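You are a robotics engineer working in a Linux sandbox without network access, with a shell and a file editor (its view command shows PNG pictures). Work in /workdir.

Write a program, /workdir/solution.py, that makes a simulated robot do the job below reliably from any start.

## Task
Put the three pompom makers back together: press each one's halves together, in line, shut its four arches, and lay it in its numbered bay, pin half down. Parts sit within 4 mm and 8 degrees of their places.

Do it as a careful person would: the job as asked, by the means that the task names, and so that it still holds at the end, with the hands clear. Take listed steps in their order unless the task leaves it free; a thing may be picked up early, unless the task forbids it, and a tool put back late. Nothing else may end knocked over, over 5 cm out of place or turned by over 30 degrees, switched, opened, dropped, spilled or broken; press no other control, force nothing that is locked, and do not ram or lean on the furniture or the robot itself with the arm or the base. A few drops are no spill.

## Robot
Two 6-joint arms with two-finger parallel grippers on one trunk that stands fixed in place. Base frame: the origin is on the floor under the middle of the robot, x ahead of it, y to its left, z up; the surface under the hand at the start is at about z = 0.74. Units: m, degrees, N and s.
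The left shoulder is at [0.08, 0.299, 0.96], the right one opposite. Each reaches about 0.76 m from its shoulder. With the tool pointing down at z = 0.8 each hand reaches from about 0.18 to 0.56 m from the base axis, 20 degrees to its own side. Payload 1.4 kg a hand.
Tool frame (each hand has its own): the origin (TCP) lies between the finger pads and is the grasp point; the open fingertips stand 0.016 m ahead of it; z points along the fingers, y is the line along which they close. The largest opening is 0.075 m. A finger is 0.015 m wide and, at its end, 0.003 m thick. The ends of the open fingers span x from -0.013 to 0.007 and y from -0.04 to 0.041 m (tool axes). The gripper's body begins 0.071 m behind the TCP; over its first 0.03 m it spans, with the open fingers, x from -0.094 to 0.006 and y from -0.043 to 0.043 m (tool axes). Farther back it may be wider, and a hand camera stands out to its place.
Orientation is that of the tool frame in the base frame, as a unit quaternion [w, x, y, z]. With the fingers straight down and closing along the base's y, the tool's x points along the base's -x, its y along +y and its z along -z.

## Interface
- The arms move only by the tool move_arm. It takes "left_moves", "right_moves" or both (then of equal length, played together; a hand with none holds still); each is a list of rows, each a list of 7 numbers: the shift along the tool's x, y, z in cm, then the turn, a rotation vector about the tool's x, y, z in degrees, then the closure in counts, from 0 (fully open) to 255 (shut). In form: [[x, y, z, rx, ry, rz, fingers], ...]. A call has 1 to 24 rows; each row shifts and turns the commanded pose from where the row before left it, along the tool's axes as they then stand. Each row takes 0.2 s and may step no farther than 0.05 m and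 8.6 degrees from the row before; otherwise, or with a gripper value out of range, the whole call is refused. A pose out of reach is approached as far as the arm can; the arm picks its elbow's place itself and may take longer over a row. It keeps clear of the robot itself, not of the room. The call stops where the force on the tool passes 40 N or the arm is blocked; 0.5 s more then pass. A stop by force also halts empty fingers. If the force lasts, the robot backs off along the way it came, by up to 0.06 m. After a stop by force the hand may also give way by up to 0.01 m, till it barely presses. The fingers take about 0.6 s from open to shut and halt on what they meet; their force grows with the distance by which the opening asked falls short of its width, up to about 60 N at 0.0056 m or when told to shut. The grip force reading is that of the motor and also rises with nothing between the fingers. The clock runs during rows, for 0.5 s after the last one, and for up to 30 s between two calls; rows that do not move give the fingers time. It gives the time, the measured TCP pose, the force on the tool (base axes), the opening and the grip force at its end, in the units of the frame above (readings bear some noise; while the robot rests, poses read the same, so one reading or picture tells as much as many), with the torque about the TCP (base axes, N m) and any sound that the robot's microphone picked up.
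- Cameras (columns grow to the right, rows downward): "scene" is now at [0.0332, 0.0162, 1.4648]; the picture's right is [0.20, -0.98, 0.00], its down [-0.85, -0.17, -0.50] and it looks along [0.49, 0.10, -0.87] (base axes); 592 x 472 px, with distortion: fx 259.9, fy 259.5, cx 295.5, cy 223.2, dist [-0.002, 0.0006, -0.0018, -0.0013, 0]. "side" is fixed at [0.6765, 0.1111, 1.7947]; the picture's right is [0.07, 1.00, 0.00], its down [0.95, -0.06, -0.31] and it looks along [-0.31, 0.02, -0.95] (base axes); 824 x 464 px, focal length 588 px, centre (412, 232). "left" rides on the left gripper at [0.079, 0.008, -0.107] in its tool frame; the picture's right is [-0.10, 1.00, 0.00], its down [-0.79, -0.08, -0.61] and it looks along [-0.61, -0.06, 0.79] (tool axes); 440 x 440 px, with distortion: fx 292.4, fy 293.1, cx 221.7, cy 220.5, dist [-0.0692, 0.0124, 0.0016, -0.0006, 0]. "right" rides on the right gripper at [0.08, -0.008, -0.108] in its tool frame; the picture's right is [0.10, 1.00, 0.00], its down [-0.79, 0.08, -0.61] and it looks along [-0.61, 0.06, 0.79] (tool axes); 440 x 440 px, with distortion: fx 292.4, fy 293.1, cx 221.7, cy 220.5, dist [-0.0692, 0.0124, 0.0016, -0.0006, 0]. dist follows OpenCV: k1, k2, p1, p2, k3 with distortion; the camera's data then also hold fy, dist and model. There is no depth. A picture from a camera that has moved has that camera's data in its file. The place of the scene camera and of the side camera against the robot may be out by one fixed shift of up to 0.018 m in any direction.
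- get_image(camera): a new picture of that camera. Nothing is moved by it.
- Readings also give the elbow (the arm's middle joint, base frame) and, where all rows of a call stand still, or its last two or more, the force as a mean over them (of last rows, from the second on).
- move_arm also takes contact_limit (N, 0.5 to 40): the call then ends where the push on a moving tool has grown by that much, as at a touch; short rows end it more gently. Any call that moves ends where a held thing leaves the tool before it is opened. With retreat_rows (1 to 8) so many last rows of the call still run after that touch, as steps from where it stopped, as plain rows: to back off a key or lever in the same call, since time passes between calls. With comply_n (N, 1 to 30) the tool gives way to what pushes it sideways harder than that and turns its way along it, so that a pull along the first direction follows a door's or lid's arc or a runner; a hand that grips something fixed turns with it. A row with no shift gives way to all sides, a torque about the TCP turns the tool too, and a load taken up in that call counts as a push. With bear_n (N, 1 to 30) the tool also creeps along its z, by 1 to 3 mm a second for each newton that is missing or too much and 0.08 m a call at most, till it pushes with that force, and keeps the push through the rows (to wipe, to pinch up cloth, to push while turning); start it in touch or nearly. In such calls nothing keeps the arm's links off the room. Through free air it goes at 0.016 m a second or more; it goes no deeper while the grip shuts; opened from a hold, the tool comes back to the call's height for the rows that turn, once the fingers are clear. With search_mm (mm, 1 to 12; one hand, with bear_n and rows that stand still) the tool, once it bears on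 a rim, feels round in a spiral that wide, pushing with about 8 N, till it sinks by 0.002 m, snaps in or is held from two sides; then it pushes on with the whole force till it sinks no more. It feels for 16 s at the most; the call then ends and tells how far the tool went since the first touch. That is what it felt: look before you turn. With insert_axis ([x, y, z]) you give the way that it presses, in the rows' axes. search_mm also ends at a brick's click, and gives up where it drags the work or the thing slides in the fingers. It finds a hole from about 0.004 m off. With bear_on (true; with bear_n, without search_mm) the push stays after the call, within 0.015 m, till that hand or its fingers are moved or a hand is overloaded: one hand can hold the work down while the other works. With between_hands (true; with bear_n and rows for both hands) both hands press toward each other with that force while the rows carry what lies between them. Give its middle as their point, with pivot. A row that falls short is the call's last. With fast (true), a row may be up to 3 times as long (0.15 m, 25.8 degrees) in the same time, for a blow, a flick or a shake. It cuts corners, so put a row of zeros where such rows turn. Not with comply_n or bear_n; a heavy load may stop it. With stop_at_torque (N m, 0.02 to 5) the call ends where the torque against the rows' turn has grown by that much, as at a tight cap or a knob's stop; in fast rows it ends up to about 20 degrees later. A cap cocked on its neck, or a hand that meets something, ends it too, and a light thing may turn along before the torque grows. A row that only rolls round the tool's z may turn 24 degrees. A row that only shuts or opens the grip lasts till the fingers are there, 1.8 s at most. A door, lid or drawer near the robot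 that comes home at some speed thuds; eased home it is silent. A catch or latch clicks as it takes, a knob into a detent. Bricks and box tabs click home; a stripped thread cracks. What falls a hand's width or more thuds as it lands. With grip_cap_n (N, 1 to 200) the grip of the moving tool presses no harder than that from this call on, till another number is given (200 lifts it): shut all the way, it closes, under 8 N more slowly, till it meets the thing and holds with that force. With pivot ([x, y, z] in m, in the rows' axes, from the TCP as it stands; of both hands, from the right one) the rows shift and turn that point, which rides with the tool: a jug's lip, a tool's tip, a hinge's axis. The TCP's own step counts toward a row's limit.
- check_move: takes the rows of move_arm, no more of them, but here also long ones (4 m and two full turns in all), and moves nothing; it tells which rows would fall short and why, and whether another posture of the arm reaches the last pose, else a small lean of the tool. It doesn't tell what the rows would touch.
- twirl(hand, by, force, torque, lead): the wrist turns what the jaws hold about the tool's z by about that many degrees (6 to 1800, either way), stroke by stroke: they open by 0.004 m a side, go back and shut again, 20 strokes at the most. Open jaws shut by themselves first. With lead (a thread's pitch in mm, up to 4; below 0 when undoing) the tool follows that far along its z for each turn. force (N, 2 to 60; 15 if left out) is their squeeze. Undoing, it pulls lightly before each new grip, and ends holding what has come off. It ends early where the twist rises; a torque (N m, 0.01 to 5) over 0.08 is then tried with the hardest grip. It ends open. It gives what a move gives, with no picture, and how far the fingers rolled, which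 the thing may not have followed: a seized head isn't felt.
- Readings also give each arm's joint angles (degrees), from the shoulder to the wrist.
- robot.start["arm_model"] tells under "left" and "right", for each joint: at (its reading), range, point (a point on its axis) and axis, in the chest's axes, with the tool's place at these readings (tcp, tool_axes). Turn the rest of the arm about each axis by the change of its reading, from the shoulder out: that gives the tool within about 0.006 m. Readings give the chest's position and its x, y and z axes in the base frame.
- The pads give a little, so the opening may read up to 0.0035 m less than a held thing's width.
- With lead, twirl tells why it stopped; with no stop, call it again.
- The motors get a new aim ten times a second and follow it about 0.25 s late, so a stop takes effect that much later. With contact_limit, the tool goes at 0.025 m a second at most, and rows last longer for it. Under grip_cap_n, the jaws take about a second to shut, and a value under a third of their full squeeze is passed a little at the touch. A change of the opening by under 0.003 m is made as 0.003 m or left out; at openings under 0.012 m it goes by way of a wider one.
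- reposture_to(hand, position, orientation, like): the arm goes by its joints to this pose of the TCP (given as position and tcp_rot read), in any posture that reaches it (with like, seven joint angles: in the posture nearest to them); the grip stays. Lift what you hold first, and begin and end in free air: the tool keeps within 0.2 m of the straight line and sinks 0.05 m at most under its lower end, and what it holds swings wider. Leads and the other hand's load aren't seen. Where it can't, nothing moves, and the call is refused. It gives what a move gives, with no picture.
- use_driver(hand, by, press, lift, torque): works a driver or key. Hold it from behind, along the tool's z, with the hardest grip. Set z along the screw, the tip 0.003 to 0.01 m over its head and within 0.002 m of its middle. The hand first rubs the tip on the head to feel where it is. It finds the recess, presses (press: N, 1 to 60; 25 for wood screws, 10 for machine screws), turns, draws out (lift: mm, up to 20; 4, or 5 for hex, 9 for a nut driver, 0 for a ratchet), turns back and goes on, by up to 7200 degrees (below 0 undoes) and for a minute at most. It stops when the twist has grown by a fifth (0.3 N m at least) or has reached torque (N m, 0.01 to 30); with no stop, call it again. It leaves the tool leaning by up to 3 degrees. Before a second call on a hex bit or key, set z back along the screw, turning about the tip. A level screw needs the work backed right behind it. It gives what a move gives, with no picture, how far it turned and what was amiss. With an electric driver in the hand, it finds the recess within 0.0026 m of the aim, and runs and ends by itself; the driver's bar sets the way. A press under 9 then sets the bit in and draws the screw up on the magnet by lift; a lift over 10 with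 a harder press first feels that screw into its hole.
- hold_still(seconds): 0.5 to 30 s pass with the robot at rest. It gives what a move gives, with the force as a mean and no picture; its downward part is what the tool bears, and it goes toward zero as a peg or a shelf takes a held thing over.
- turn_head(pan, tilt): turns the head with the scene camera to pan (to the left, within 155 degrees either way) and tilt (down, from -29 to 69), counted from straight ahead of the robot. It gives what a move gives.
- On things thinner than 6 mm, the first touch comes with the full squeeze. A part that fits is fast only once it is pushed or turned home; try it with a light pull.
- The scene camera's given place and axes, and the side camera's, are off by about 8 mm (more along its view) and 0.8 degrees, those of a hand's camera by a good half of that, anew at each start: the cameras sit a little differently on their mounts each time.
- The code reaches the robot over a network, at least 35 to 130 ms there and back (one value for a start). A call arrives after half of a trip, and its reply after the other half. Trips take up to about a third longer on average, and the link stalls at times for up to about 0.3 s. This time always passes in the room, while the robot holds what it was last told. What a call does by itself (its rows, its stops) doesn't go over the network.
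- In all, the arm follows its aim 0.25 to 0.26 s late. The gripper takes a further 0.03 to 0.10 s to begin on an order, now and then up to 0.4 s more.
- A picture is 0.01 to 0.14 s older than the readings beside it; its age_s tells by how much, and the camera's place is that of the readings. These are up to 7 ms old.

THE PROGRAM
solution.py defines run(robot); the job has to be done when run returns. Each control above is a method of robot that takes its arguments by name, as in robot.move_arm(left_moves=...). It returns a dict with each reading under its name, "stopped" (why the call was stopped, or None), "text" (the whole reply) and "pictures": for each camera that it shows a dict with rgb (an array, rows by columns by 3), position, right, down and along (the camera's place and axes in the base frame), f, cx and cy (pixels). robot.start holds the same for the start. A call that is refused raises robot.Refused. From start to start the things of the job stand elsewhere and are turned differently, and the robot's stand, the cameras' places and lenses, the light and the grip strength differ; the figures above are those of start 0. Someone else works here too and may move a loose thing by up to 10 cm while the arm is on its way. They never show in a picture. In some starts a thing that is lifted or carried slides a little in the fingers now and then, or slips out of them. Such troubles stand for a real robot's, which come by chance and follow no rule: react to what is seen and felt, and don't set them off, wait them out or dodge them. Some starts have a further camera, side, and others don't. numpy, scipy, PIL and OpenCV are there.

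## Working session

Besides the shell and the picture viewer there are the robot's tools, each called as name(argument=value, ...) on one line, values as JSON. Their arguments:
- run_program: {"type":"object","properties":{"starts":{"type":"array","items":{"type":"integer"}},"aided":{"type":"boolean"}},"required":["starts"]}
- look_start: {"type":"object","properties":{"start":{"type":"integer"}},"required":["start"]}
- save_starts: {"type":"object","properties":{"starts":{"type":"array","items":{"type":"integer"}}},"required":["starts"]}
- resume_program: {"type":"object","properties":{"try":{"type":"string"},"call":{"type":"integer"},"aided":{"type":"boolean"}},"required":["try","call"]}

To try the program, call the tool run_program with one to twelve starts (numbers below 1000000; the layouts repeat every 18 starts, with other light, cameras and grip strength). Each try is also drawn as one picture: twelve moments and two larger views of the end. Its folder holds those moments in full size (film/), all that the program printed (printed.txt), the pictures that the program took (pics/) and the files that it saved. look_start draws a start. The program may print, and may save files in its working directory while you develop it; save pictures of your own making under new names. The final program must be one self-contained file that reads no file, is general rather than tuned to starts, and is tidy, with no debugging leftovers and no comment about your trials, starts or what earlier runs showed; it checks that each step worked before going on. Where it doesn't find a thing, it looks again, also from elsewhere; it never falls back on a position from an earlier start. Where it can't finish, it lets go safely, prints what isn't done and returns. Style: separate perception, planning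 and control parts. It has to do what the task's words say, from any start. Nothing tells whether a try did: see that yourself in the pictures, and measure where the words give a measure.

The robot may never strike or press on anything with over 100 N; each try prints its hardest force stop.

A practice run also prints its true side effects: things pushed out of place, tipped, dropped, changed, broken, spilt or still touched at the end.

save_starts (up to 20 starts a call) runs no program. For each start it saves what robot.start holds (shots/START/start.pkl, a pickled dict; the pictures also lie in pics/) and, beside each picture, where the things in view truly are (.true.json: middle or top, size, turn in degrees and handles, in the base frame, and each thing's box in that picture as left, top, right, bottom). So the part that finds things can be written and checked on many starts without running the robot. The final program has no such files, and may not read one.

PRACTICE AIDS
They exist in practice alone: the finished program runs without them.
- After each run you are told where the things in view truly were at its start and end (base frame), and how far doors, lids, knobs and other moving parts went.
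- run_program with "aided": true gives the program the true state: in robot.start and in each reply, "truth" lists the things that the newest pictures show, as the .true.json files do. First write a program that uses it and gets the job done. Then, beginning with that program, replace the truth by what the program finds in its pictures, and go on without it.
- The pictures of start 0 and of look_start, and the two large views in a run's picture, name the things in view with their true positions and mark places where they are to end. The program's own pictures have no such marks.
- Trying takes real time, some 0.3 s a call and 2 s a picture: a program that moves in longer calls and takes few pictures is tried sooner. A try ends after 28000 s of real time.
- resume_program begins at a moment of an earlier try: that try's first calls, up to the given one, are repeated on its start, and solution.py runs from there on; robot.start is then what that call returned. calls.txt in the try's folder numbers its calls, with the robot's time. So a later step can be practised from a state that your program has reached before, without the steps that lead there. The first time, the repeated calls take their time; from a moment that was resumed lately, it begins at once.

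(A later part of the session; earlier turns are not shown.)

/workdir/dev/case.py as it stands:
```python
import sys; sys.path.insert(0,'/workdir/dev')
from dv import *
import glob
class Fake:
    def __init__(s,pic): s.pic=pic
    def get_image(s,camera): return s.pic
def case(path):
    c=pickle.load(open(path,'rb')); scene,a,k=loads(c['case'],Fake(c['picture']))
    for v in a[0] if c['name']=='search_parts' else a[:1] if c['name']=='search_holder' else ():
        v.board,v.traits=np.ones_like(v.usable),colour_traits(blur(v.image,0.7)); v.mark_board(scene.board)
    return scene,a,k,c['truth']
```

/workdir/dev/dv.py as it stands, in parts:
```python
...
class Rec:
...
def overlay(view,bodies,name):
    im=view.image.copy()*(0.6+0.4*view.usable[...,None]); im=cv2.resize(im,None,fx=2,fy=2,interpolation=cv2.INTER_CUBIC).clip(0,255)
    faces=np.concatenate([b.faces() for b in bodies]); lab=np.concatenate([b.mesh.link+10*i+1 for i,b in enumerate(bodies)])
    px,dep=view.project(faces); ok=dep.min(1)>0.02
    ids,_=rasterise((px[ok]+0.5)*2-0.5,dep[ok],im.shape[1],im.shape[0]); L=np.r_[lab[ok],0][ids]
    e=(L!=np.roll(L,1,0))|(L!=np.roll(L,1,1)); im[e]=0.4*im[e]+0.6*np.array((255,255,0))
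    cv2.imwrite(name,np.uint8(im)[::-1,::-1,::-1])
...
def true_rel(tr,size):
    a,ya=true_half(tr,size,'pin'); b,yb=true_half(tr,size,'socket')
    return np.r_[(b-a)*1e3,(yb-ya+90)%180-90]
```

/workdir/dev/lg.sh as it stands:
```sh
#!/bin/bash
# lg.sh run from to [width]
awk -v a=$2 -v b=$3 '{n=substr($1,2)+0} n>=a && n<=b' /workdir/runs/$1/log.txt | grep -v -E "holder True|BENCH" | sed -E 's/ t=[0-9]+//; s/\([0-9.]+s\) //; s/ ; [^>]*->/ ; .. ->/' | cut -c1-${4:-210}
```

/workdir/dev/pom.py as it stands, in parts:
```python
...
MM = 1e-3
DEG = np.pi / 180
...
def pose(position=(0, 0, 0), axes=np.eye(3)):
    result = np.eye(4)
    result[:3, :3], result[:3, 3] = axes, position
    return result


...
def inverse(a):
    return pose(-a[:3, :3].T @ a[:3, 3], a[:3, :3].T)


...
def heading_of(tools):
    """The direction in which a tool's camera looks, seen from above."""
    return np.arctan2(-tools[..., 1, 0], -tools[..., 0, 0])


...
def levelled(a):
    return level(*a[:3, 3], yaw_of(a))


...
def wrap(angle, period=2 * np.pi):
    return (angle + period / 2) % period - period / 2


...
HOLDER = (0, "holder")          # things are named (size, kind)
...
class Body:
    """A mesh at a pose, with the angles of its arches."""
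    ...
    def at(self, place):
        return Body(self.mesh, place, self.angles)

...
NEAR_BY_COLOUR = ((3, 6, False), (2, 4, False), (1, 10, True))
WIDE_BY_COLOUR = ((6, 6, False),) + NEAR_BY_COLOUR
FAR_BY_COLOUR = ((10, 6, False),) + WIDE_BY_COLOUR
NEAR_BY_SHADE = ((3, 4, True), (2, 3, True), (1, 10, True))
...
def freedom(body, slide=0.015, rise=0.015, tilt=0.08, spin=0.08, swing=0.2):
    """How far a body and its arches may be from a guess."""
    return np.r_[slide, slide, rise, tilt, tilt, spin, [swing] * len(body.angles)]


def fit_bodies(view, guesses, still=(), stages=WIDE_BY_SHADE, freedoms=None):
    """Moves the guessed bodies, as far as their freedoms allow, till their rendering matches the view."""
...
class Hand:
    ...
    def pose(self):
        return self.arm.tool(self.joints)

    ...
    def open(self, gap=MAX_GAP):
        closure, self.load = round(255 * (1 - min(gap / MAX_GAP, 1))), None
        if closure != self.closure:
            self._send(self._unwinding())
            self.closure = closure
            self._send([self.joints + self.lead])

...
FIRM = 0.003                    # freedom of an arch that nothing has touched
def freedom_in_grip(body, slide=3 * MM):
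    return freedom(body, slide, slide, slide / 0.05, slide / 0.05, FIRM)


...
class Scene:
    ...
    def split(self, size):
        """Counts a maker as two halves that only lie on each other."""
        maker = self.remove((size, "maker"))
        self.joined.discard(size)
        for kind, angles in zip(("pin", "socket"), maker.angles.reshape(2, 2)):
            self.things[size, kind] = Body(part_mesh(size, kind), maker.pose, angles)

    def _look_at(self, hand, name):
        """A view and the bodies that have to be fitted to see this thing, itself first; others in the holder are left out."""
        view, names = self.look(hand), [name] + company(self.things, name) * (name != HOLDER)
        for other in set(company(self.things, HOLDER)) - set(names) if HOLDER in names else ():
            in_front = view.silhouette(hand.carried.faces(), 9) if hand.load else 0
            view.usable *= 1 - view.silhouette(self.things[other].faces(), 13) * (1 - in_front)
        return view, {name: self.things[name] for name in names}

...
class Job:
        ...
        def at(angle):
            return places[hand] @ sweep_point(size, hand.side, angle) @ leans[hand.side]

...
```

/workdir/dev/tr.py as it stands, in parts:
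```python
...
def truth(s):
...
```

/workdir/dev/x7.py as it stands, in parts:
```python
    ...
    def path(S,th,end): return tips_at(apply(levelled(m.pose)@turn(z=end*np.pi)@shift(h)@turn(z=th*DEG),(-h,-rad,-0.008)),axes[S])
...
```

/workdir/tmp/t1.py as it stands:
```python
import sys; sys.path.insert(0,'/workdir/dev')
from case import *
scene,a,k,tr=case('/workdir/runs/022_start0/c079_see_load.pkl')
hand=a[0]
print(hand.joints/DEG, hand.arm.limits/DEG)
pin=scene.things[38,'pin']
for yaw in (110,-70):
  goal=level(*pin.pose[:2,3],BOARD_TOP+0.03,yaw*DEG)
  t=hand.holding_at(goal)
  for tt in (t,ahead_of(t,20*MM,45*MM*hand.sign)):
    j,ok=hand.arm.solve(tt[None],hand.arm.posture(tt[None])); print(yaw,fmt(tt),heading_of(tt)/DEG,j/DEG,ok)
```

```bash
cd /workdir; dev/lg.sh 026_start140 36 62 220; cd runs/026_start140; python - <<'EOF'
import cv2,numpy as np,glob
fs=['o063.jpg','o068.jpg','o078.jpg','o088.jpg','o098.jpg','o106.jpg']
ims=[cv2.imread(f) for f in fs]; print([i.shape for i in ims])
ims=[cv2.resize(i,(600,600),interpolation=cv2.INTER_AREA) for i in ims]
cv2.imwrite('/workdir/tmp/m.jpg',np.vstack([np.hstack(ims[:3]),np.hstack(ims[3:])]))
EOF
grep -n "def true_rel" -A12 /workdir/dev/dv.py; grep -n "def true_half" -A12 /workdir/dev/dv.py; sed -n 60,90p calls_full.txt | cut -c1-220
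```

```text
#40  locate l p38 0.93[1.3 0.9 2.2 | -0.3 -0.1 0.3] -> (439.0,-4.2,16.6 yaw 110.3 tilt 0.1) [168. 172.] lm1 chi 0.6/0.0 err [-8.64  4.5   0.59] 1 tt0
#40 ROUTE s38 right cost 0.2 pitch 0 head -0 True (530.1,-415.9,4.8 yaw 94.8 tilt 5.2) -> (439.0,-4.2,16.6 yaw 110.3 tilt 0.0)
#45  locate r s38 0.84[2.7 -0.7 -3.0 | -0.1 0.9 0.5] -> (533.6,-420.6,-0.2 yaw 95.4 tilt 4.0) [165. 173.] lm2 chi 5.5/2.1 err [-0.05  2.09 -0.17] 2 tt5
#47  locate r s38 0.81[2.6 -0.7 3.3 | -0.6 -0.6 -0.5] -> (536.2,-421.3,3.1 yaw 94.9 tilt 3.3) [165. 173.] lm2 chi 5.5/2.1 err [2.57 1.37 3.15] 2 tt5
#52  shut r gap 27.0
#54  load r s38 0.61[0.1 1.6 -3.1 | 6.2 -0.3 -0.7] ; 0.70[0.1 -0.1 -1.5 | 3.8 0.3 -0.5] ; 0.70[0.1 -0.1 -1.5 | 3.8 0.3 -0.5] gap 27.0 err [1.25 1.78 2.75] 2 tt6
#56  locate r p38 0.90[6.1 4.6 2.5 | -0.9 -1.1 0.6] 0.78[-0.2 -0.1 0.2 | -0.3 -0.2 -0.9] -> (443.3,-1.2,16.6 yaw 110.7 tilt 0.4) [168. 172.] lm2 chi 0.9/0.4 err [-4.39  7.51  0.62] 2 tt0
#58  over [[0.88, 0.79], [0.88, 0.79]] rel [0.5 3.8 20.3 | 0.7 -0.1 -0.1] true [ 0.67  3.   22.    0.  ]
[(880, 880, 3), (880, 880, 3), (880, 880, 3), (880, 880, 3), (880, 880, 3), (880, 880, 3)]
61:def true_rel(tr,size):
62-    a,ya=true_half(tr,size,'pin'); b,yb=true_half(tr,size,'socket')
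63-    return np.r_[(b-a)*1e3,(yb-ya+90)%180-90]
56:def true_half(tr,size,kind):
57-    lv='lower' if kind=='pin' else 'upper'; t=tr[f'{kind} half{size}']
58-    pv=[tr[f'{COL[size]} {w} {lv} arch']['pivot'] for w in ('first','second')]
59-    c=np.mean([t['centre'][:2],pv[0][:2],pv[1][:2]],0); z=t['centre'][2]+(0.003 if kind=='pin' else -0.008)
60-    return np.r_[c,z],t['yaw']
61-def true_rel(tr,size):
62-    a,ya=true_half(tr,size,'pin'); b,yb=true_half(tr,size,'socket')
63-    return np.r_[(b-a)*1e3,(yb-ya+90)%180-90]
right_position: [0.2281, -0.4598, 0.9491]
right_tcp_rot: [-0.001, 0.295, 0.956, -0.001]
right_contact_force: [2.2, -0.9, 0.7]
right_torque: [0.01, 0.06, 0.02]
right_finger_gap: 0.0751
right_grip_force: 0.0
right_joint angles: [-42.0, 1.3, 0.0, 110.3, 68.5, 90.1, -7.7]
right_elbow: [0.0792, -0.3169, 1.224]
left joints allow a turn about the tool's z of: [170.0, -70.0]
chest position: [0.0001, 0.0, 0.96]
chest axes: [[1.0, 0.0, 0.0], [0.0, 1.0, 0.0], [0.0, 0.0, 1.0]]
head pan, tilt: [0.0, 55.1]
#7 move_arm {'left_moves': 6} stopped=None
   clock: 12.8
left_position: [0.3303, 0.0086, 1.0035]
left_tcp_rot: [0.127, -0.001, 0.992, 0.002]
left_contact_force: [-3.1, 3.8, -2.8]
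left_torque: [-0.05, 0.02, -0.01]
left_finger_gap: 0.0751
left_grip_force: 0.1
left_joint angles: [47.2, 26.7, 0.0, 65.0, 78.4, 100.9, 46.3]
left_elbow: [0.1541, 0.1978, 1.1959]
right_position: [0.228, -0.4598, 0.949]
right_tcp_rot: [-0.001, 0.295, 0.956, -0.001]
right_contact_force: [1.9, -1.2, 1.0]
right_torque: [-0.04, 0.04, 0.04]
right_finger_gap: 0.0751
right_grip_force: 0.0
right_joint angles: [-42.0, 1.3, 0.0, 110.3, 68.5, 90.1, -7.7]
right_elbow: [0.0792, -0.3169, 1.224]
left joints allow a turn about the tool's z of: [170.0, -70.0]
```

View /workdir/tmp/m.jpg

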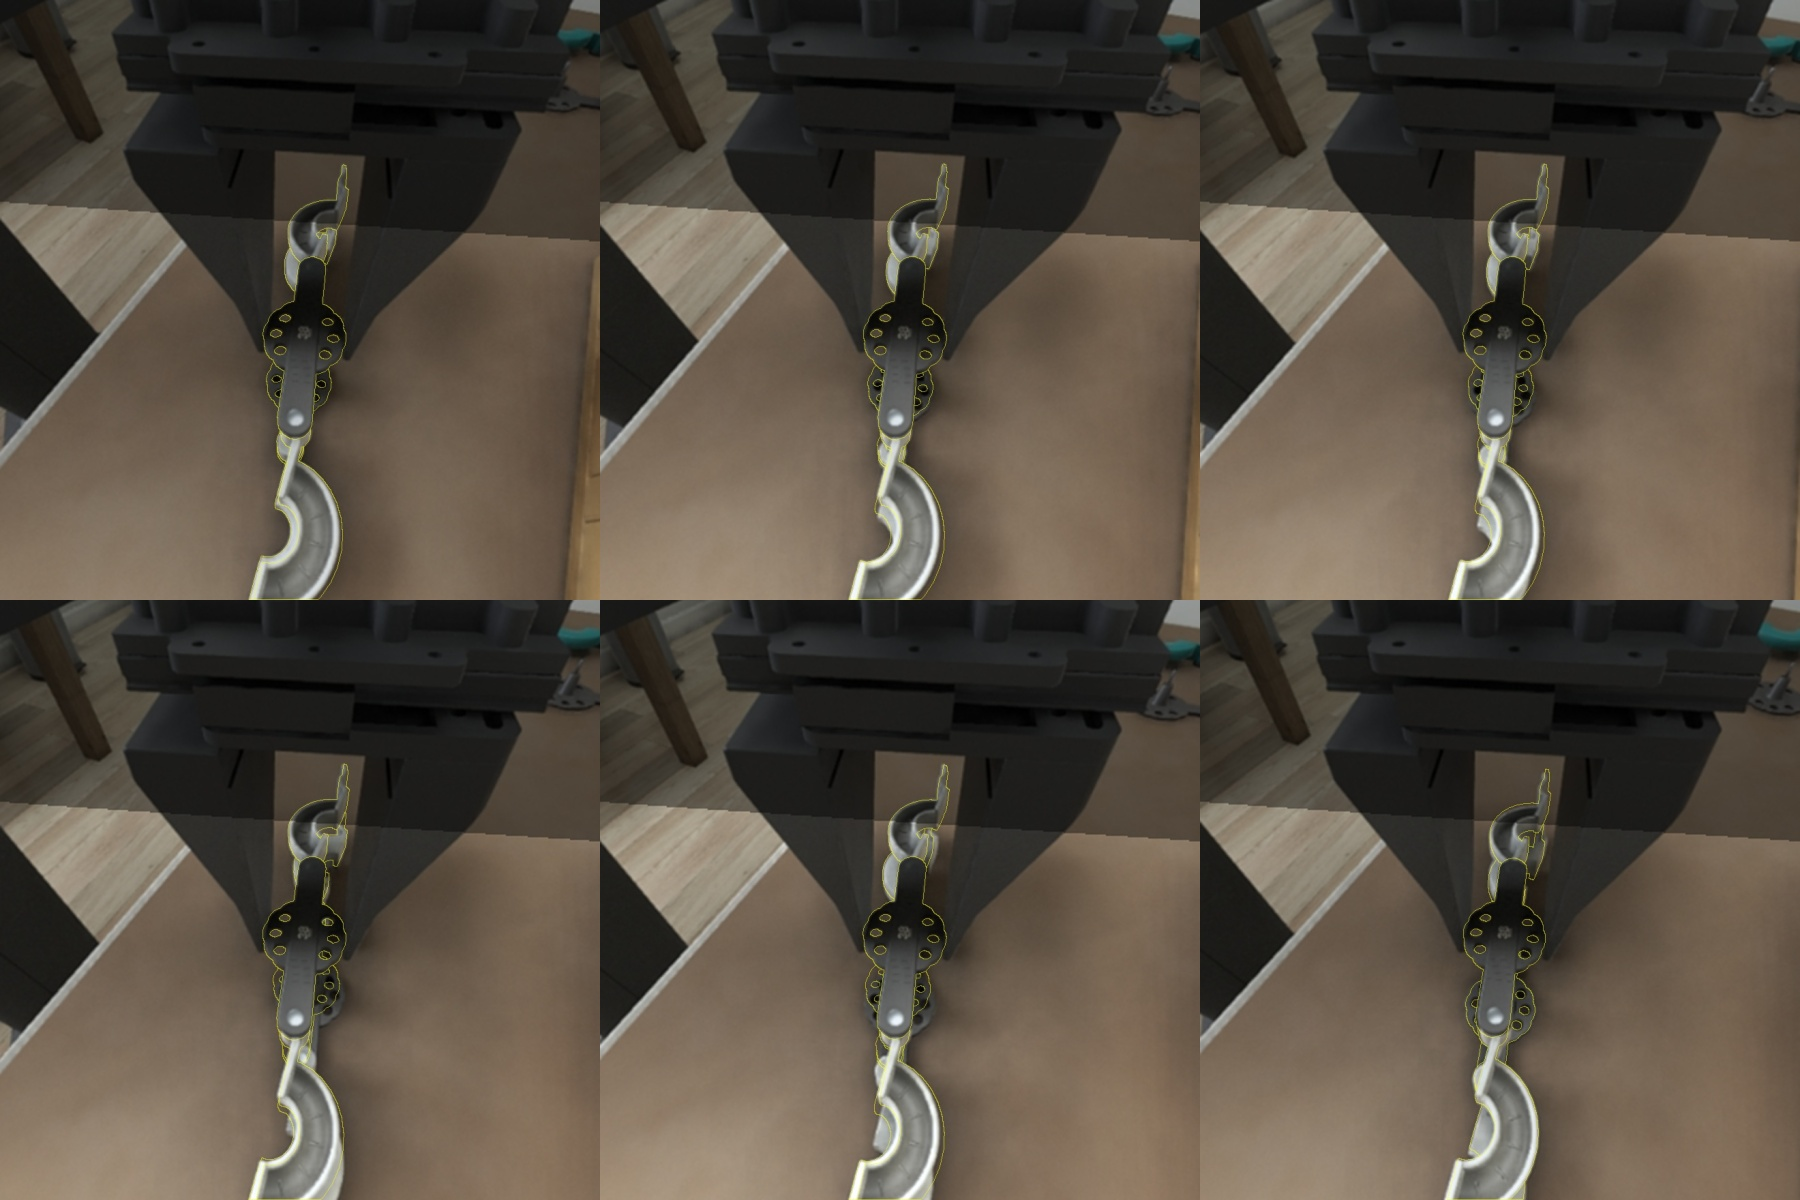

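```bash
cd /workdir; cat dev/t1.py; sed -n 1,55p dev/dv.py | cut -c1-200
```

```text
"""Re-runs saved locate cases."""
from case import *
import full, pom
from full import FITS, fits_text, err, short, G
class R: n=0; last={}
def one(path,out=None):
    s,a,k,tr=case(path); r=R(); r.truth=tr; G['robot']=r; G['log']=open('/dev/null','w'); FITS.clear()
    name=a[1]; t=time.time()
    try: Scene.locate.__wrapped__(s,*a,**k); ok='ok  '
    except Setback as e: ok='FAIL'
    if not FITS: print(path[-35:],'no fit'); return
    v,gs,fs=max(FITS,key=lambda e:e[2][0].agreement) if ok=='FAIL' else min(FITS,key=lambda e:np.abs(np.sort(e[2][0].body.angles)-np.sort(s.things[name].angles)).sum()-1e-4*e[2][0].agreement)
    print(path.split('/')[-2][4:],path.split('/')[-1][:4],short(name),ok,f'{time.time()-t:.1f}s',' '.join(f'{e[2][0].agreement:.2f}' for e in FITS),fd(difference(gs[0].pose,fs[0].body.pose)),(fs[0].body.angles/DEG).round(),err(name,fs[0].body.pose),name!=HOLDER and full.angles(name[0]),flush=True)
    if out: v.camera=v.cam0; v.usable=v.usable*(0.3+0.7*v.board); overlay(v,[f.body for f in fs],out)
if __name__=='__main__':
    os.chdir('/workdir/tmp')
    for i,x in enumerate(sys.argv[1:]):
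        r,n=x.split(':'); one(glob.glob(f'/workdir/runs/{r if "_" in r else "023_start"+r}/c{int(n):03d}_locate.pkl')[0],f'/workdir/tmp/t{i}.jpg')
"""Development helpers (not part of the solution)."""
import os,sys,pickle,time
os.environ.setdefault('OMP_NUM_THREADS','1'); os.environ.setdefault('OPENBLAS_NUM_THREADS','1')
import numpy as np, cv2
import pom
from pom import *
np.set_printoptions(precision=2, suppress=True, linewidth=170)
class Rec:
    def __init__(s,robot,verbose=False):
        s._r=robot; s.start=robot.start; s.Refused=robot.Refused; s.n=0; s.last=robot.start; s.truth={}; s.f=open('calls_full.txt','w'); s.note(robot.start)
    def note(s,rep):
        if isinstance(rep,dict):
            for t in rep.get('truth',None) or []:
                k=t['name']+(str(int(round(t['size'][0]*1000-31))) if 'half' in t['name'] else '')
                s.truth[k]=t
    def __getattr__(s,name):
        f=getattr(s._r,name)
        def call(**kw):
            rep=f(**kw); s.n+=1; s.note(rep)
            if name!='get_image': s.last=rep
            else: s.picture=rep
            o={k:(len(v) if k.endswith('moves') else v) for k,v in kw.items()}
            txt=rep.get('text','')
            s.f.write(f"#{s.n} {name} {o} stopped={rep.get('stopped')}\n   {txt if name!='get_image' else ''}\n"); s.f.flush()
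            if rep.get('stopped'): print('  !! call',s.n,'stopped:',rep['stopped'])
            return rep
        return call
def fmt(p):
    return f"({p[0,3]*1e3:.1f},{p[1,3]*1e3:.1f},{(p[2,3]-BOARD_TOP)*1e3:.1f} yaw {yaw_of(p)/DEG:.1f} tilt {min(tilt_of(p),np.pi-tilt_of(p))/DEG:.1f})"
def fd(d): return f"[{d[0]*1e3:.1f} {d[1]*1e3:.1f} {d[2]*1e3:.1f} | {d[3]/DEG:.1f} {d[4]/DEG:.1f} {d[5]/DEG:.1f}]"
def overlay(view,bodies,name):
    im=view.image.copy()*(0.6+0.4*view.usable[...,None]); im=cv2.resize(im,None,fx=2,fy=2,interpolation=cv2.INTER_CUBIC).clip(0,255)
    faces=np.concatenate([b.faces() for b in bodies]); lab=np.concatenate([b.mesh.link+10*i+1 for i,b in enumerate(bodies)])
    px,dep=view.project(faces); ok=dep.min(1)>0.02
    ids,_=rasterise((px[ok]+0.5)*2-0.5,dep[ok],im.shape[1],im.shape[0]); L=np.r_[lab[ok],0][ids]
    e=(L!=np.roll(L,1,0))|(L!=np.roll(L,1,1)); im[e]=0.4*im[e]+0.6*np.array((255,255,0))
    cv2.imwrite(name,np.uint8(im)[::-1,::-1,::-1])
MESHES={id(part_mesh(z,k)):(z,k) for z in SIZES for k in ('pin','socket','maker')}; MESHES[id(holder_mesh())]=HOLDER
def _img(a,scale): return np.float32(a)/scale
class _P(pickle.Pickler):
    def persistent_id(s,o): return 'robot' if isinstance(o,Rec) else MESHES.get(id(o))
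    def reducer_override(s,o):
        if isinstance(o,np.ndarray) and o.dtype==np.float32 and o.size>100000: return _img,(np.uint8(o+0.5),1)
        return NotImplemented
def dumps(o):
    import io; f=io.BytesIO(); _P(f).dump(o); return f.getvalue()
def loads(b,rec):
    import io
    class U(pickle.Unpickler):
        def persistent_load(s,i): return rec if i=='robot' else holder_mesh() if i==HOLDER else part_mesh(*i)
    return U(io.BytesIO(b)).load()
def load_state(path,rec):
    n,state=loads(open(path,'rb').read(),rec); rec.n=n
    return state
COL={38:'white',48:'teal',58:'blue'}
```

```bash
cd /workdir; cat dev/case.py; cat > dev/t5.py <<'EOF'
"""Variants of see_over on saved sequences (pin bases)."""
from case import *
import pom, glob, re
def sequences(pat):
    for d in sorted(glob.glob('/workdir/runs/'+pat)):
        seq=[]
        for f in sorted(glob.glob(d+'/c*.pkl')):
            if f.endswith('see_over.pkl'): seq.append(f)
            elif seq: yield seq; seq=[]
def old(view,lower,anchor,held):
    def both(slide): return fit_bodies(view,[lower,held],(),NEAR_BY_SHADE,[freedom(lower,4*MM,1*MM,0.005,0.01,FIRM),freedom_in_grip(held,slide)])
    a,b=both(0.3*MM),both(4*MM); return b if b[1].agreement>a[1].agreement+0.03 else a
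def mk(slide,rise,hs=0.3,stages=NEAR_BY_SHADE):
    def f(view,lower,anchor,held):
        def both(s): return fit_bodies(view,[anchor,held],(),stages,[freedom(anchor,slide*MM,rise*MM,0.005,0.01,FIRM),freedom_in_grip(held,s)])
        a,b=both(hs*MM),both(4*MM); return b if b[1].agreement>a[1].agreement+0.03 else a
    return f
FINE=((2,4,True),(1,12,True))
V={'old':old,'a4/1':mk(4,1),'a3/.3':mk(3,0.3),'a3/.3 fine':mk(3,0.3,stages=FINE)}
if __name__=='__main__':
    out=[]
    for seq in sequences(sys.argv[1]):
        state={}
        for i,f in enumerate(seq):
            s,(hand,base),k,tr=case(f)
            if base==HOLDER: break
            view,_=s._look_at(hand,base)
            if i==0: anchor=s.things[base]; state={n:(anchor,hand.load.body) for n in V}
            t=true_rel(tr,base[0]); line=f"{f.split('/')[-2][:3]}/{f.split('/')[-2][9:]} {f.split('/')[-1][1:4]} {base[0]} true {t[:3].round(1)}"
            for n,fn in V.items():
                lo,ld=state[n]; b,h=fn(view,lo,anchor,ld.at(hand.pose@ld.pose))
                state[n]=(lo.at(levelled(b.body.pose)),h.body.at(inverse(hand.pose)@h.body.pose))
                e=(h.body.pose-b.body.pose)[:3,3]*1e3-t[:3]; out.append((f,n,e,b.agreement,h.agreement,t))
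                line+=f" | {e[0]:.1f} {e[1]:.1f} {e[2]:.1f} {b.agreement:.2f}"
            print(line,flush=True)
    pickle.dump(out,open(f'/workdir/tmp/t5_{sys.argv[2]}.pkl','wb'))
EOF
export OMP_NUM_THREADS=1; cd dev; (python t5.py '025_*' a > ../tmp/t5a.txt 2>&1 &) ; python t5.py '026_*' b > ../tmp/t5b.txt 2>&1; sleep 20; grep '026/140' ../tmp/t5b.txt; tail -2 ../tmp/t5a.txt; python - <<'EOF'
import pickle,numpy as np
o=pickle.load(open('/workdir/tmp/t5_a.pkl','rb'))+pickle.load(open('/workdir/tmp/t5_b.pkl','rb'))
for n in dict.fromkeys(x[1] for x in o):
    e=np.array([x[2] for x in o if x[1]==n and 'start140' not in x[0]]); r=np.hypot(e[:,0],e[:,1])
    print(n,len(e),'xy pct',np.percentile(r,(50,75,90,97,100)).round(2),'z mean/sd',e[:,2].mean().round(2),e[:,2].std().round(2))
EOF
```

```text
import sys; sys.path.insert(0,'/workdir/dev')
from dv import *
import glob
class Fake:
    def __init__(s,pic): s.pic=pic
    def get_image(s,camera): return s.pic
def case(path):
    c=pickle.load(open(path,'rb')); scene,a,k=loads(c['case'],Fake(c['picture']))
    for v in a[0] if c['name']=='search_parts' else a[:1] if c['name']=='search_holder' else ():
        v.board,v.traits=np.ones_like(v.usable),colour_traits(blur(v.image,0.7)); v.mark_board(scene.board)
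    return scene,a,k,c['truth']
026/140 058 38 true [ 0.7  3.  22. ] | -0.1 0.8 -1.7 0.88 | -0.1 0.8 -1.7 0.88 | -0.2 0.8 -2.0 0.88 | -0.2 0.9 -2.1 0.88
026/140 063 38 true [ 2.  -0.7 16. ] | 0.4 -0.2 -0.3 0.85 | 0.4 -0.2 -0.6 0.85 | 0.3 -0.2 -0.8 0.85 | 0.3 -0.2 -0.8 0.85
026/140 068 38 true [-0.3  2.3 14. ] | 1.9 -2.5 2.0 0.80 | 1.9 -2.5 1.2 0.80 | 1.8 -2.5 -0.8 0.79 | 1.8 -2.5 -0.8 0.79
026/140 073 38 true [-1.   4.7 13. ] | 2.6 -5.0 4.1 0.78 | 2.5 -5.0 2.9 0.78 | 2.0 -4.2 -0.4 0.75 | 1.0 -1.9 -0.5 0.74
026/140 078 38 true [-1.3  5.  11. ] | 2.8 -5.4 4.5 0.78 | 2.6 -5.4 2.1 0.78 | 2.4 -5.4 -1.5 0.77 | 2.1 -4.5 -1.2 0.75
026/140 083 38 true [-3.   4.3  9. ] | 3.3 -5.7 4.5 0.79 | -0.5 0.2 -1.5 0.83 | -0.6 0.3 -1.9 0.83 | -0.6 0.4 -2.0 0.83
026/140 088 38 true [-4.7  4.7  7. ] | 4.3 -6.5 5.6 0.81 | -0.5 0.3 -1.1 0.85 | -0.6 0.4 -1.4 0.85 | -0.6 0.4 -1.4 0.84
026/140 093 38 true [-3.   8.7  9. ] | 4.7 -9.5 7.4 0.77 | -0.6 0.3 -1.8 0.84 | -0.7 0.5 -2.3 0.84 | -0.7 0.5 -2.3 0.84
026/140 098 38 true [-2.7 10.   6. ] | 5.4 -10.6 10.7 0.77 | -0.8 0.4 -1.9 0.80 | -0.9 0.5 -2.0 0.80 | -0.9 0.5 -2.1 0.80
026/140 103 38 true [-5.7 11.   0. ] | 5.0 -12.1 12.6 0.75 | -0.4 -0.9 -0.4 0.78 | -0.0 -1.8 -0.0 0.75 | -0.4 -0.9 -0.2 0.78
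026/140 106 38 true [-4.7 11.7  5. ] | 0.1 -1.2 4.7 0.70 | -0.5 0.3 -1.3 0.80 | -0.6 0.5 -1.9 0.80 | -0.6 0.5 -2.0 0.80
026/140 111 38 true [-1.3  5.7 10. ] | -0.1 -0.6 0.4 0.76 | 0.2 -0.5 -1.2 0.79 | 0.1 -0.5 -1.4 0.79 | 1.3 -3.5 -1.4 0.64
025/120 428 58 true [-1.7  0.  11. ] | 0.2 0.5 -0.1 0.80 | 0.2 0.3 0.0 0.80 | 0.2 0.3 0.1 0.80 | 0.2 0.3 0.1 0.80
025/120 433 58 true [ 0.  0. 13.] | 0.3 0.5 -0.7 0.79 | 0.3 0.3 -0.5 0.80 | 0.3 0.2 -0.4 0.81 | 0.3 0.2 -0.4 0.81
old 133 xy pct [0.56 0.89 1.24 1.68 2.01] z mean/sd -0.3 0.9
a4/1 133 xy pct [0.5  0.87 1.23 1.66 1.93] z mean/sd -0.29 0.88
a3/.3 133 xy pct [0.51 0.84 1.19 1.46 1.81] z mean/sd -0.46 0.77
a3/.3 fine 133 xy pct [0.49 0.85 1.18 1.44 1.81] z mean/sd -0.46 0.76
```

```bash
cd /workdir/dev; export OMP_NUM_THREADS=1; python - <<'EOF'
from case import *
import collections
o=pickle.load(open('/workdir/tmp/t5_a.pkl','rb'))+pickle.load(open('/workdir/tmp/t5_b.pkl','rb'))
g=collections.defaultdict(list)
for f,n,e,ab,ah,t in o:
    if n!='a3/.3': continue
    s,(hand,base),k,tr=case(f)
    grip=inverse(hand.load.body.pose); h=wrap(heading_of(grip),np.pi)/DEG; p=np.degrees(np.arcsin((grip[:3,2]@np.r_[np.cos(heading_of(grip)),np.sin(heading_of(grip)),0])))
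    g[(f.split('/')[-2][9:],base[0],hand.side[0],round(h/5)*5,round(p/5)*5)].append((np.hypot(*e[:2]),e[2],ab,ah))
for k in sorted(g,key=lambda k:(k[1],k[2],k[3])):
    v=np.array(g[k]); print(k,len(v),'xy',v[:,0].mean().round(1),v[:,0].max().round(1),'z',v[:,1].mean().round(1),'agr',v[:,2].min().round(2),v[:,3].min().round(2))
EOF
```

```text
('105', 38, 'r', 0, 10) 4 xy 0.9 1.3 z 0.9 agr 0.85 0.73
('112', 38, 'r', 0, 0) 3 xy 0.6 1.3 z -0.7 agr 0.88 0.75
('116', 38, 'r', 0, 20) 3 xy 0.6 0.8 z 0.2 agr 0.81 0.78
('120', 38, 'r', 0, 0) 7 xy 0.2 0.5 z -0.6 agr 0.86 0.81
('109', 38, 'r', 0, 0) 2 xy 0.6 0.6 z -0.2 agr 0.89 0.79
('114', 38, 'r', 0, 0) 6 xy 0.7 1.6 z -0.4 agr 0.86 0.8
('129', 38, 'r', 0, 10) 2 xy 0.7 1.0 z 1.0 agr 0.84 0.73
('137', 38, 'r', 0, 0) 6 xy 0.3 0.4 z -1.3 agr 0.85 0.78
('140', 38, 'r', 0, -5) 12 xy 1.8 5.9 z -1.4 agr 0.75 0.7
('110', 38, 'r', 15, 0) 2 xy 0.5 0.6 z 0.6 agr 0.92 0.81
('113', 38, 'r', 15, 0) 3 xy 0.6 0.6 z -0.1 agr 0.9 0.81
('121', 38, 'r', 15, 0) 3 xy 0.8 1.6 z 1.2 agr 0.82 0.81
('125', 38, 'r', 15, 0) 4 xy 0.3 0.4 z 0.1 agr 0.88 0.78
('126', 38, 'r', 15, 0) 6 xy 0.3 0.5 z -0.3 agr 0.84 0.76
('124', 38, 'r', 30, 0) 2 xy 0.6 0.7 z -0.2 agr 0.86 0.78
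('124', 48, 'l', -15, 0) 2 xy 0.8 1.0 z -0.2 agr 0.67 0.73
('118', 48, 'l', 0, 0) 2 xy 0.5 0.6 z -0.1 agr 0.79 0.77
('105', 48, 'r', 0, 0) 3 xy 0.5 0.8 z -0.9 agr 0.8 0.73
('110', 48, 'r', 0, 0) 4 xy 0.3 0.4 z -1.0 agr 0.78 0.77
('112', 48, 'r', 0, 0) 4 xy 0.9 1.2 z -1.2 agr 0.73 0.62
('113', 48, 'r', 0, 0) 2 xy 0.9 1.0 z -0.3 agr 0.81 0.8
('116', 48, 'r', 0, 0) 4 xy 1.5 1.8 z -0.1 agr 0.81 0.77
('120', 48, 'r', 0, 0) 2 xy 0.5 0.6 z -1.5 agr 0.84 0.77
('115', 48, 'r', 0, 0) 3 xy 0.8 1.0 z -0.6 agr 0.8 0.73
('117', 48, 'r', 0, 0) 2 xy 0.8 0.9 z -1.1 agr 0.85 0.75
('126', 48, 'r', 0, 0) 7 xy 0.7 1.1 z -1.5 agr 0.83 0.79
('114', 48, 'r', 15, 0) 3 xy 0.7 1.0 z 0.3 agr 0.84 0.74
('121', 48, 'r', 15, 0) 6 xy 1.2 1.5 z -0.7 agr 0.85 0.76
('121', 58, 'r', -30, 0) 5 xy 0.5 0.7 z -0.7 agr 0.7 0.74
('120', 58, 'r', -15, 20) 3 xy 0.4 0.5 z -0.1 agr 0.8 0.79
('105', 58, 'r', 0, 0) 3 xy 0.8 0.9 z -2.5 agr 0.86 0.75
('112', 58, 'r', 0, 0) 4 xy 0.5 0.8 z -0.7 agr 0.78 0.7
('113', 58, 'r', 0, 0) 2 xy 0.6 1.0 z -0.5 agr 0.83 0.8
('110', 58, 'r', 15, 0) 3 xy 0.4 0.8 z -0.4 agr 0.85 0.8
('116', 58, 'r', 15, 20) 6 xy 0.9 1.3 z -0.3 agr 0.79 0.74
('114', 58, 'r', 15, 10) 5 xy 0.2 0.4 z -0.0 agr 0.87 0.78
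('124', 58, 'r', 15, 0) 3 xy 0.3 0.4 z -0.1 agr 0.82 0.75
('126', 58, 'r', 15, 0) 2 xy 0.3 0.4 z -0.1 agr 0.88 0.75
```

```bash
cd /workdir; dev/lg.sh 026_start126 116 153 260; echo; dev/lg.sh 026_start114 212 219 260 | tail -4; echo;  dev/lg.sh 026_start118 44 50 260 | tail -4; echo; dev/lg.sh 026_start115 19 24 260 | tail -3
cat > solution.py <<'EOF'
import sys; sys.path.insert(0,'/workdir/dev')
from dv import *
def run(robot):
    r=Rec(robot)
    for f in (30,38,45,52,60):
        o=r.move_arm(right_moves=[[0,0,0,0,0,0,255]]*3,grip_cap_n=f)
        r.get_image(camera='right')
        print(f,o['right_finger_gap'],o['right_grip_force'],o['text'].partition('heard:')[2][:40].split('\n')[0],[r.truth[f'teal {w} {lv} arch']['now'] for lv in ('lower','upper') for w in ('first','second')])
EOF
```

```text
#122  locate r m38 0.84[-0.9 0.0 0.7 | 0.2 1.0 0.0] -> (365.8,70.6,16.5 yaw 109.3 tilt 0.9) [167. 171. 166. 171.] lm1 chi 1.5/0.0 err [ 2.15 -1.77  0.5 ] 0 tt0
#122 JOINED 38 [ 0.33 -0.    1.    1.  ]
#123  shut r gap 0.0
#126  locate r m38 0.80[0.1 -0.1 0.8 | -0.2 -0.6 -0.2] -> (366.6,70.2,16.8 yaw -70.8 tilt 0.1) [172. 166. 171. 166.] lm1 chi 0.5/0.0 err [ 2.93 -2.13  0.82] 0 tt0
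#127  shut l gap 0.4
#129  locate l m38 0.82[0.5 1.4 0.2 | -0.2 -0.4 0.2] -> (366.1,71.4,16.6 yaw -70.6 tilt 0.2) [172. 167. 172. 166.] lm2 chi 0.5/0.2 err [ 2.44 -0.92  0.61] 0 tt0
#132  bear r 10 [-0.6, -0.1, 7.5] (369.8,57.5,43.2 yaw -176.1 tilt 33.9) ''
#144  bear l 10 [-1.9, -0.5, 8.5] (367.4,83.1,43.9 yaw -175.5 tilt 34.0) ''
#152  locate r m38 FAILED 0.60[-0.9 1.8 -0.8 | 0.2 -0.2 2.9] ; .. -> (366.3,70.2,17.0 yaw -70.8 tilt 0.0) [0. 0. 0. 0.] -- err [ 2.64 -3.45  1.02] -2 tt0
#152 SHUT 38 FAILED [11.9, 0.0, 3.4, 11.9]
#152 !!! Looking again, because the 38 mm maker is not where it was.

#217  locate r s48 0.85[-0.4 1.2 -0.6 | 1.5 -0.2 0.6] -> (485.1,-244.4,-0.5 yaw 166.7 tilt 0.9) [170. 168.] lm3 chi 1.1/0.3 err [10.07  0.6  -0.46] 1 tt0
#219  locate r s48 FAILED 0.25[17.1 7.5 -18.9 | -13.2 2.4 0.9] ; .. -> (485.1,-244.4,-0.5 yaw 166.7 tilt 0.9) [170. 168.] -- err [ 66.07 -22.4   -0.46] -0 tt0
#219 JOINED 48 FAILED [  58. -210.  -16.   57.]
#219 !!! Looking again, because the 48 mm socket half is not where it was.

#48  locate r s38 0.90[3.3 5.5 5.8 | 0.7 -0.1 0.1] -> (347.2,-385.0,0.3 yaw 164.2 tilt 0.4) [166. 171.] lm2 chi 0.5/0.1 err [-6.85 -4.95  0.27] -1 tt0
#50  locate r s38 FAILED 0.40[-1.9 -21.2 22.5 | 1.1 5.8 -20.2] ; .. -> (347.2,-385.0,0.3 yaw 164.2 tilt 0.4) [166. 171.] -- err [-57.85  57.72   0.27] -3 tt0
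#50 JOINED 38 FAILED [  30.   -304.67  -16.     71.  ]
#50 !!! Looking again, because the 38 mm socket half is not where it was.

#22  locate l p38 0.96[1.1 4.8 -5.0 | -0.1 -0.8 -0.5] -> (379.0,155.6,16.0 yaw 54.8 tilt 0.2) [168. 172.] lm2 chi 0.4/0.3 err [ 5.95 -2.37  0.02] -1 tt0
#24  locate l p38 FAILED 0.27[8.4 -19.5 -10.3 | 4.0 10.0 3.2] ; .. -> (379.0,155.6,16.0 yaw 54.8 tilt 0.2) [168. 172.] -- err [41.28 90.3   0.02] -3 tt0
#24 !!! Looking again, because the 38 mm pin half is not where it was.
```

resume_program(try="026_start115", call=146, aided=true)

```text
refused: try: one of 023_start0, 024_start3, 025_start116, 025_start113, 025_start120, 025_start112, 025_start105, 025_start110, 026_start124, 026_start114, 026_start121, 026_start126
```

```bash
cd /workdir; printf "import sys; sys.path.insert(0,'/workdir/dev')\nfrom full import run\n" > solution.py; export OMP_NUM_THREADS=1; grep -h -E "SHUT" runs/02[56]*/log.txt | sed -E 's/.*SHUT //; s/\([0-9.]+s\)//' | sort | tr '\n' ';' | sed 's/-0\.0/0/g; s/0\.0/0/g'; echo; cd dev; python - <<'EOF'
from case import *
import pom
p='/workdir/runs/026_start126/c152_locate.pkl'
for a0 in (0,4,7,10):
    s,(hand,name),k,tr=case(p)
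    view,g=s._look_at(hand,name); b=Body(g[name].mesh,g[name].pose,np.ones(4)*a0*DEG)
    out=[]
    for st in (WIDE_BY_COLOUR,NEAR_BY_SHADE,FAR_BY_COLOUR,NEAR_BY_COLOUR):
        f,=fit_bodies(view,[b],(),st,[freedom(b,0.015,0.005,0.04,swing=0.2)])
        out.append(f"{f.agreement:.2f} {(f.body.angles/DEG).round()}")
    print(a0,out)
overlay(view,[f.body],'/workdir/tmp/m.jpg')
EOF
```

```text
38  [0, 0, 2.7, 0];38  [0, 5.6, 0, 4.5];38  [0, 5.7, 0, 0];38  [0, 6.8, 0, 2.9];38  [0, 6.8, 4.2, 0];38  [0, 8.9, 9.4, 3.0];38  [11.7, 0, 3.9, 3.7];38  [4.6, 0, 0, 0];38  [5.8, 0, 0, 0];38  [6.2, 0, 3.8, 0];38  [6.7, 0, 7.2, 2.9];38  [7.8, 0, 3.4, 9.3];38  [8.1, 0, 3.2, 0];38  [9.8, 0, 0, 11.9];38 FAILED  [11.9, 0, 3.4, 11.9];48  [0, 0, 0, 0];48  [0, 0, 0, 0];48  [0, 0, 0, 0];48  [0, 0, 0, 0];48  [0, 0, 0, 2.9];48  [0, 0, 0, 3.4];48  [0, 0, 2.7, 0];48  [0, 0, 2.8, 0];48  [0, 0, 3.0, 0];48  [0, 2.5, 0, 0];48  [0, 2.7, 0, 5.5];48  [0, 2.7, 2.8, 0];48  [0, 5.1, 2.7, 0];58  [0, 4.1, 0, 0];58  [0, 0, 0, 0];58  [0, 0, 0, 3.3];58  [0, 0, 0, 3.4];58  [0, 0, 0, 3.6];58  [0, 0, 0, 3.6];58  [0, 2.8, 0, 0];58  [0, 4.0, 0, 0];58  [0, 4.8, 0, 0];58  [3.3, 0, 0, 0];
0 ['0.60 [11. -1. -9.  3.]', '0.60 [11. -1. -9.  3.]', '0.81 [10. -1. 11.  3.]', '0.60 [11. -1. -9.  3.]']
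4 ['0.81 [10. -1. 11.  3.]', '0.80 [10.  7. 11.  3.]', '0.81 [10. -1. 11.  3.]', '0.81 [10. -1. 11.  3.]']
7 ['0.81 [10. -1. 11.  3.]', '0.81 [10. 12. 11.  3.]', '0.81 [10. -1. 11.  3.]', '0.81 [10. -1. 11.  3.]']
10 ['0.81 [10. -1. 11.  3.]', '0.81 [10. 12. 11.  3.]', '0.81 [10. -1. 11.  3.]', '0.81 [10. -1. 11.  3.]']
```

View /workdir/tmp/m.jpg

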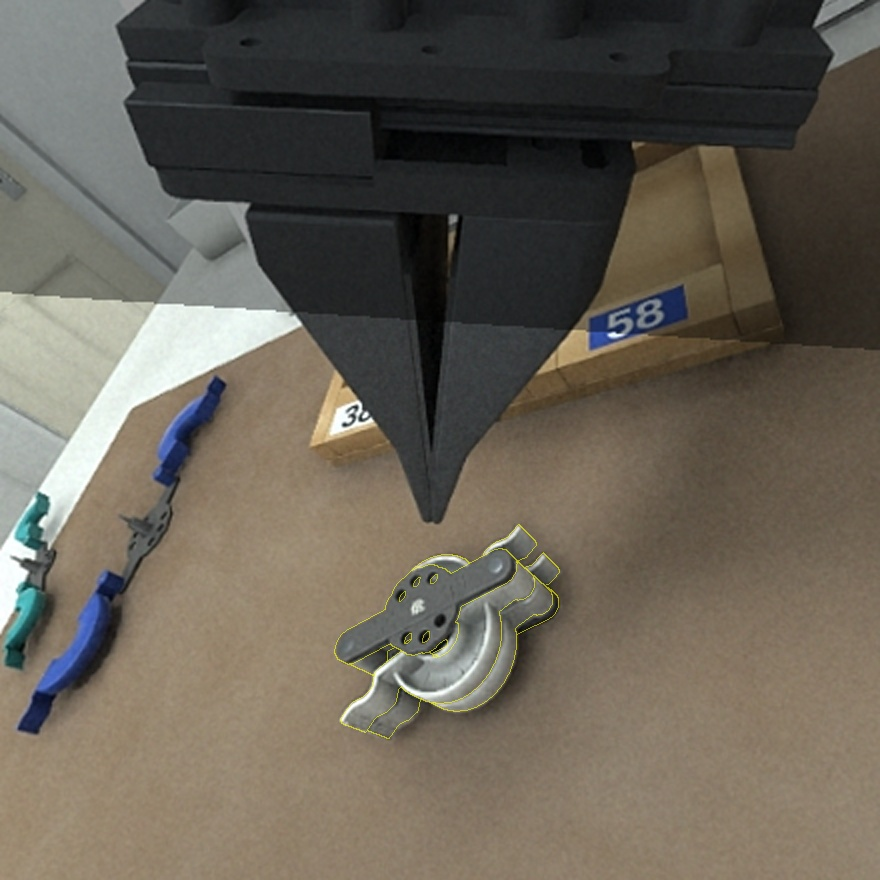

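```bash
cd /workdir; for d in runs/02[56]*; do grep -E "SHUT|ROUTE m|shut [lr] gap (3[6-9]|4[6-9]|5[0-9]|60)|heard" $d/log.txt | awk -v d=${d##*start} '/SHUT/{s=$0; sub(/.*s\) /,"",s); on=1; g=""; h=""} /ROUTE m/&&on{r=$4" p"$10" h"$12} /heard/&&on{h=h" "$4$5$6} /shut . gap/&&on{g=g" "$6; n++; if(n%2==0||$6+0>50&&$6+0<52){print d,r,s,g,h; on=0; n=0}}'; done | sed 's/-0\.0/0/g; s/0\.0/0/g' | sort -k2,2 | cut -c1-120; grep -h heard runs/026*/log.txt | sed 's/.*heard//' | sort | uniq -c
```

```text
105 m38 p40 h-15 [0, 5.7, 0, 0]  38.3 38.0 
110 m38 p20 h-0 [7.8, 0, 3.4, 9.3]  38.6 38.2 
112 m38 p28 h-15 [4.6, 0, 0, 0]  38.3 38.0 
113 m38 p10 h-38 [0, 5.6, 0, 4.5]  38.5 38.2 
114 m38 p28 h-15 [6.7, 0, 7.2, 2.9]  38.4 37.8 
116 m38 p40 h-0 [5.8, 0, 0, 0]  38.4 38.2 
120 m38 p35 h-0 [6.2, 0, 3.8, 0]  38.6 38.3 
121 m38 p35 h-15 [0, 8.9, 9.4, 3.0]  38.6 38.0 
124 m38 p10 h-0 [11.7, 0, 3.9, 3.7]  38.4 38.2 
126 m38 p10 h-0 [9.8, 0, 0, 11.9]  38.2 38.2 
129 m38 p28 h-15 [0, 0, 2.7, 0]  38.4 37.8 
105 m48 p40 h28 [0, 0, 0, 0]  48.8 48.4 
110 m48 p28 h28 [0, 0, 0, 0]  48.5 48.5 
112 m48 p20 h38 [0, 0, 2.8, 0]  48.2 48.2 
113 m48 p10 h-38 [0, 2.7, 0, 5.5]  48.2 47.9 
114 m48 p28 h38 [0, 0, 0, 0]  48.0 48.0 
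115 m48 p10 h142 [0, 5.1, 2.7, 0]  50.2 
116 m48 p35 h38 [0, 2.7, 2.8, 0]  48.4 48.0 
117 m48 p20 h15 [0, 2.5, 0, 0]  48.2 47.9 
118 m48 p28 h-28 [0, 0, 3.0, 0]  48.6 48.2 
120 m48 p45 h38 [0, 0, 2.7, 0]  48.4 48.1 
121 m48 p28 h38 [0, 0, 0, 2.9]  48.1 48.1 
124 m48 p20 h-38 [0, 0, 0, 3.4]  48.2 48.0 
126 m48 p20 h38 [0, 0, 0, 0]  48.4 48.0 
105 m58 p35 h38 [0, 4.8, 0, 0]  58.3 58.1 
110 m58 p20 h180 [0, 0, 0, 3.6]  58.5 58.3 
112 m58 p20 h180 [0, 4.0, 0, 0]  58.4 58.1 
113 m58 p20 h38 [3.3, 0, 0, 0]  58.3 58.0 
114 m58 p20 h38 [0, 0, 0, 3.6]  58.0 58.0 
116 m58 p28 h28 [0, 4.1, 0, 0]  58.4 58.2 
120 m58 p40 h28 [0, 0, 0, 0]  58.6 58.3 
121 m58 p28 h38 [0, 2.8, 0, 0]  58.3 58.0 
124 m58 p28 h-0 [0, 0, 0, 3.3]  58.6 58.1 
126 m58 p20 h-38 [0, 0, 0, 3.4]  58.1 57.7 
     19   snap
```

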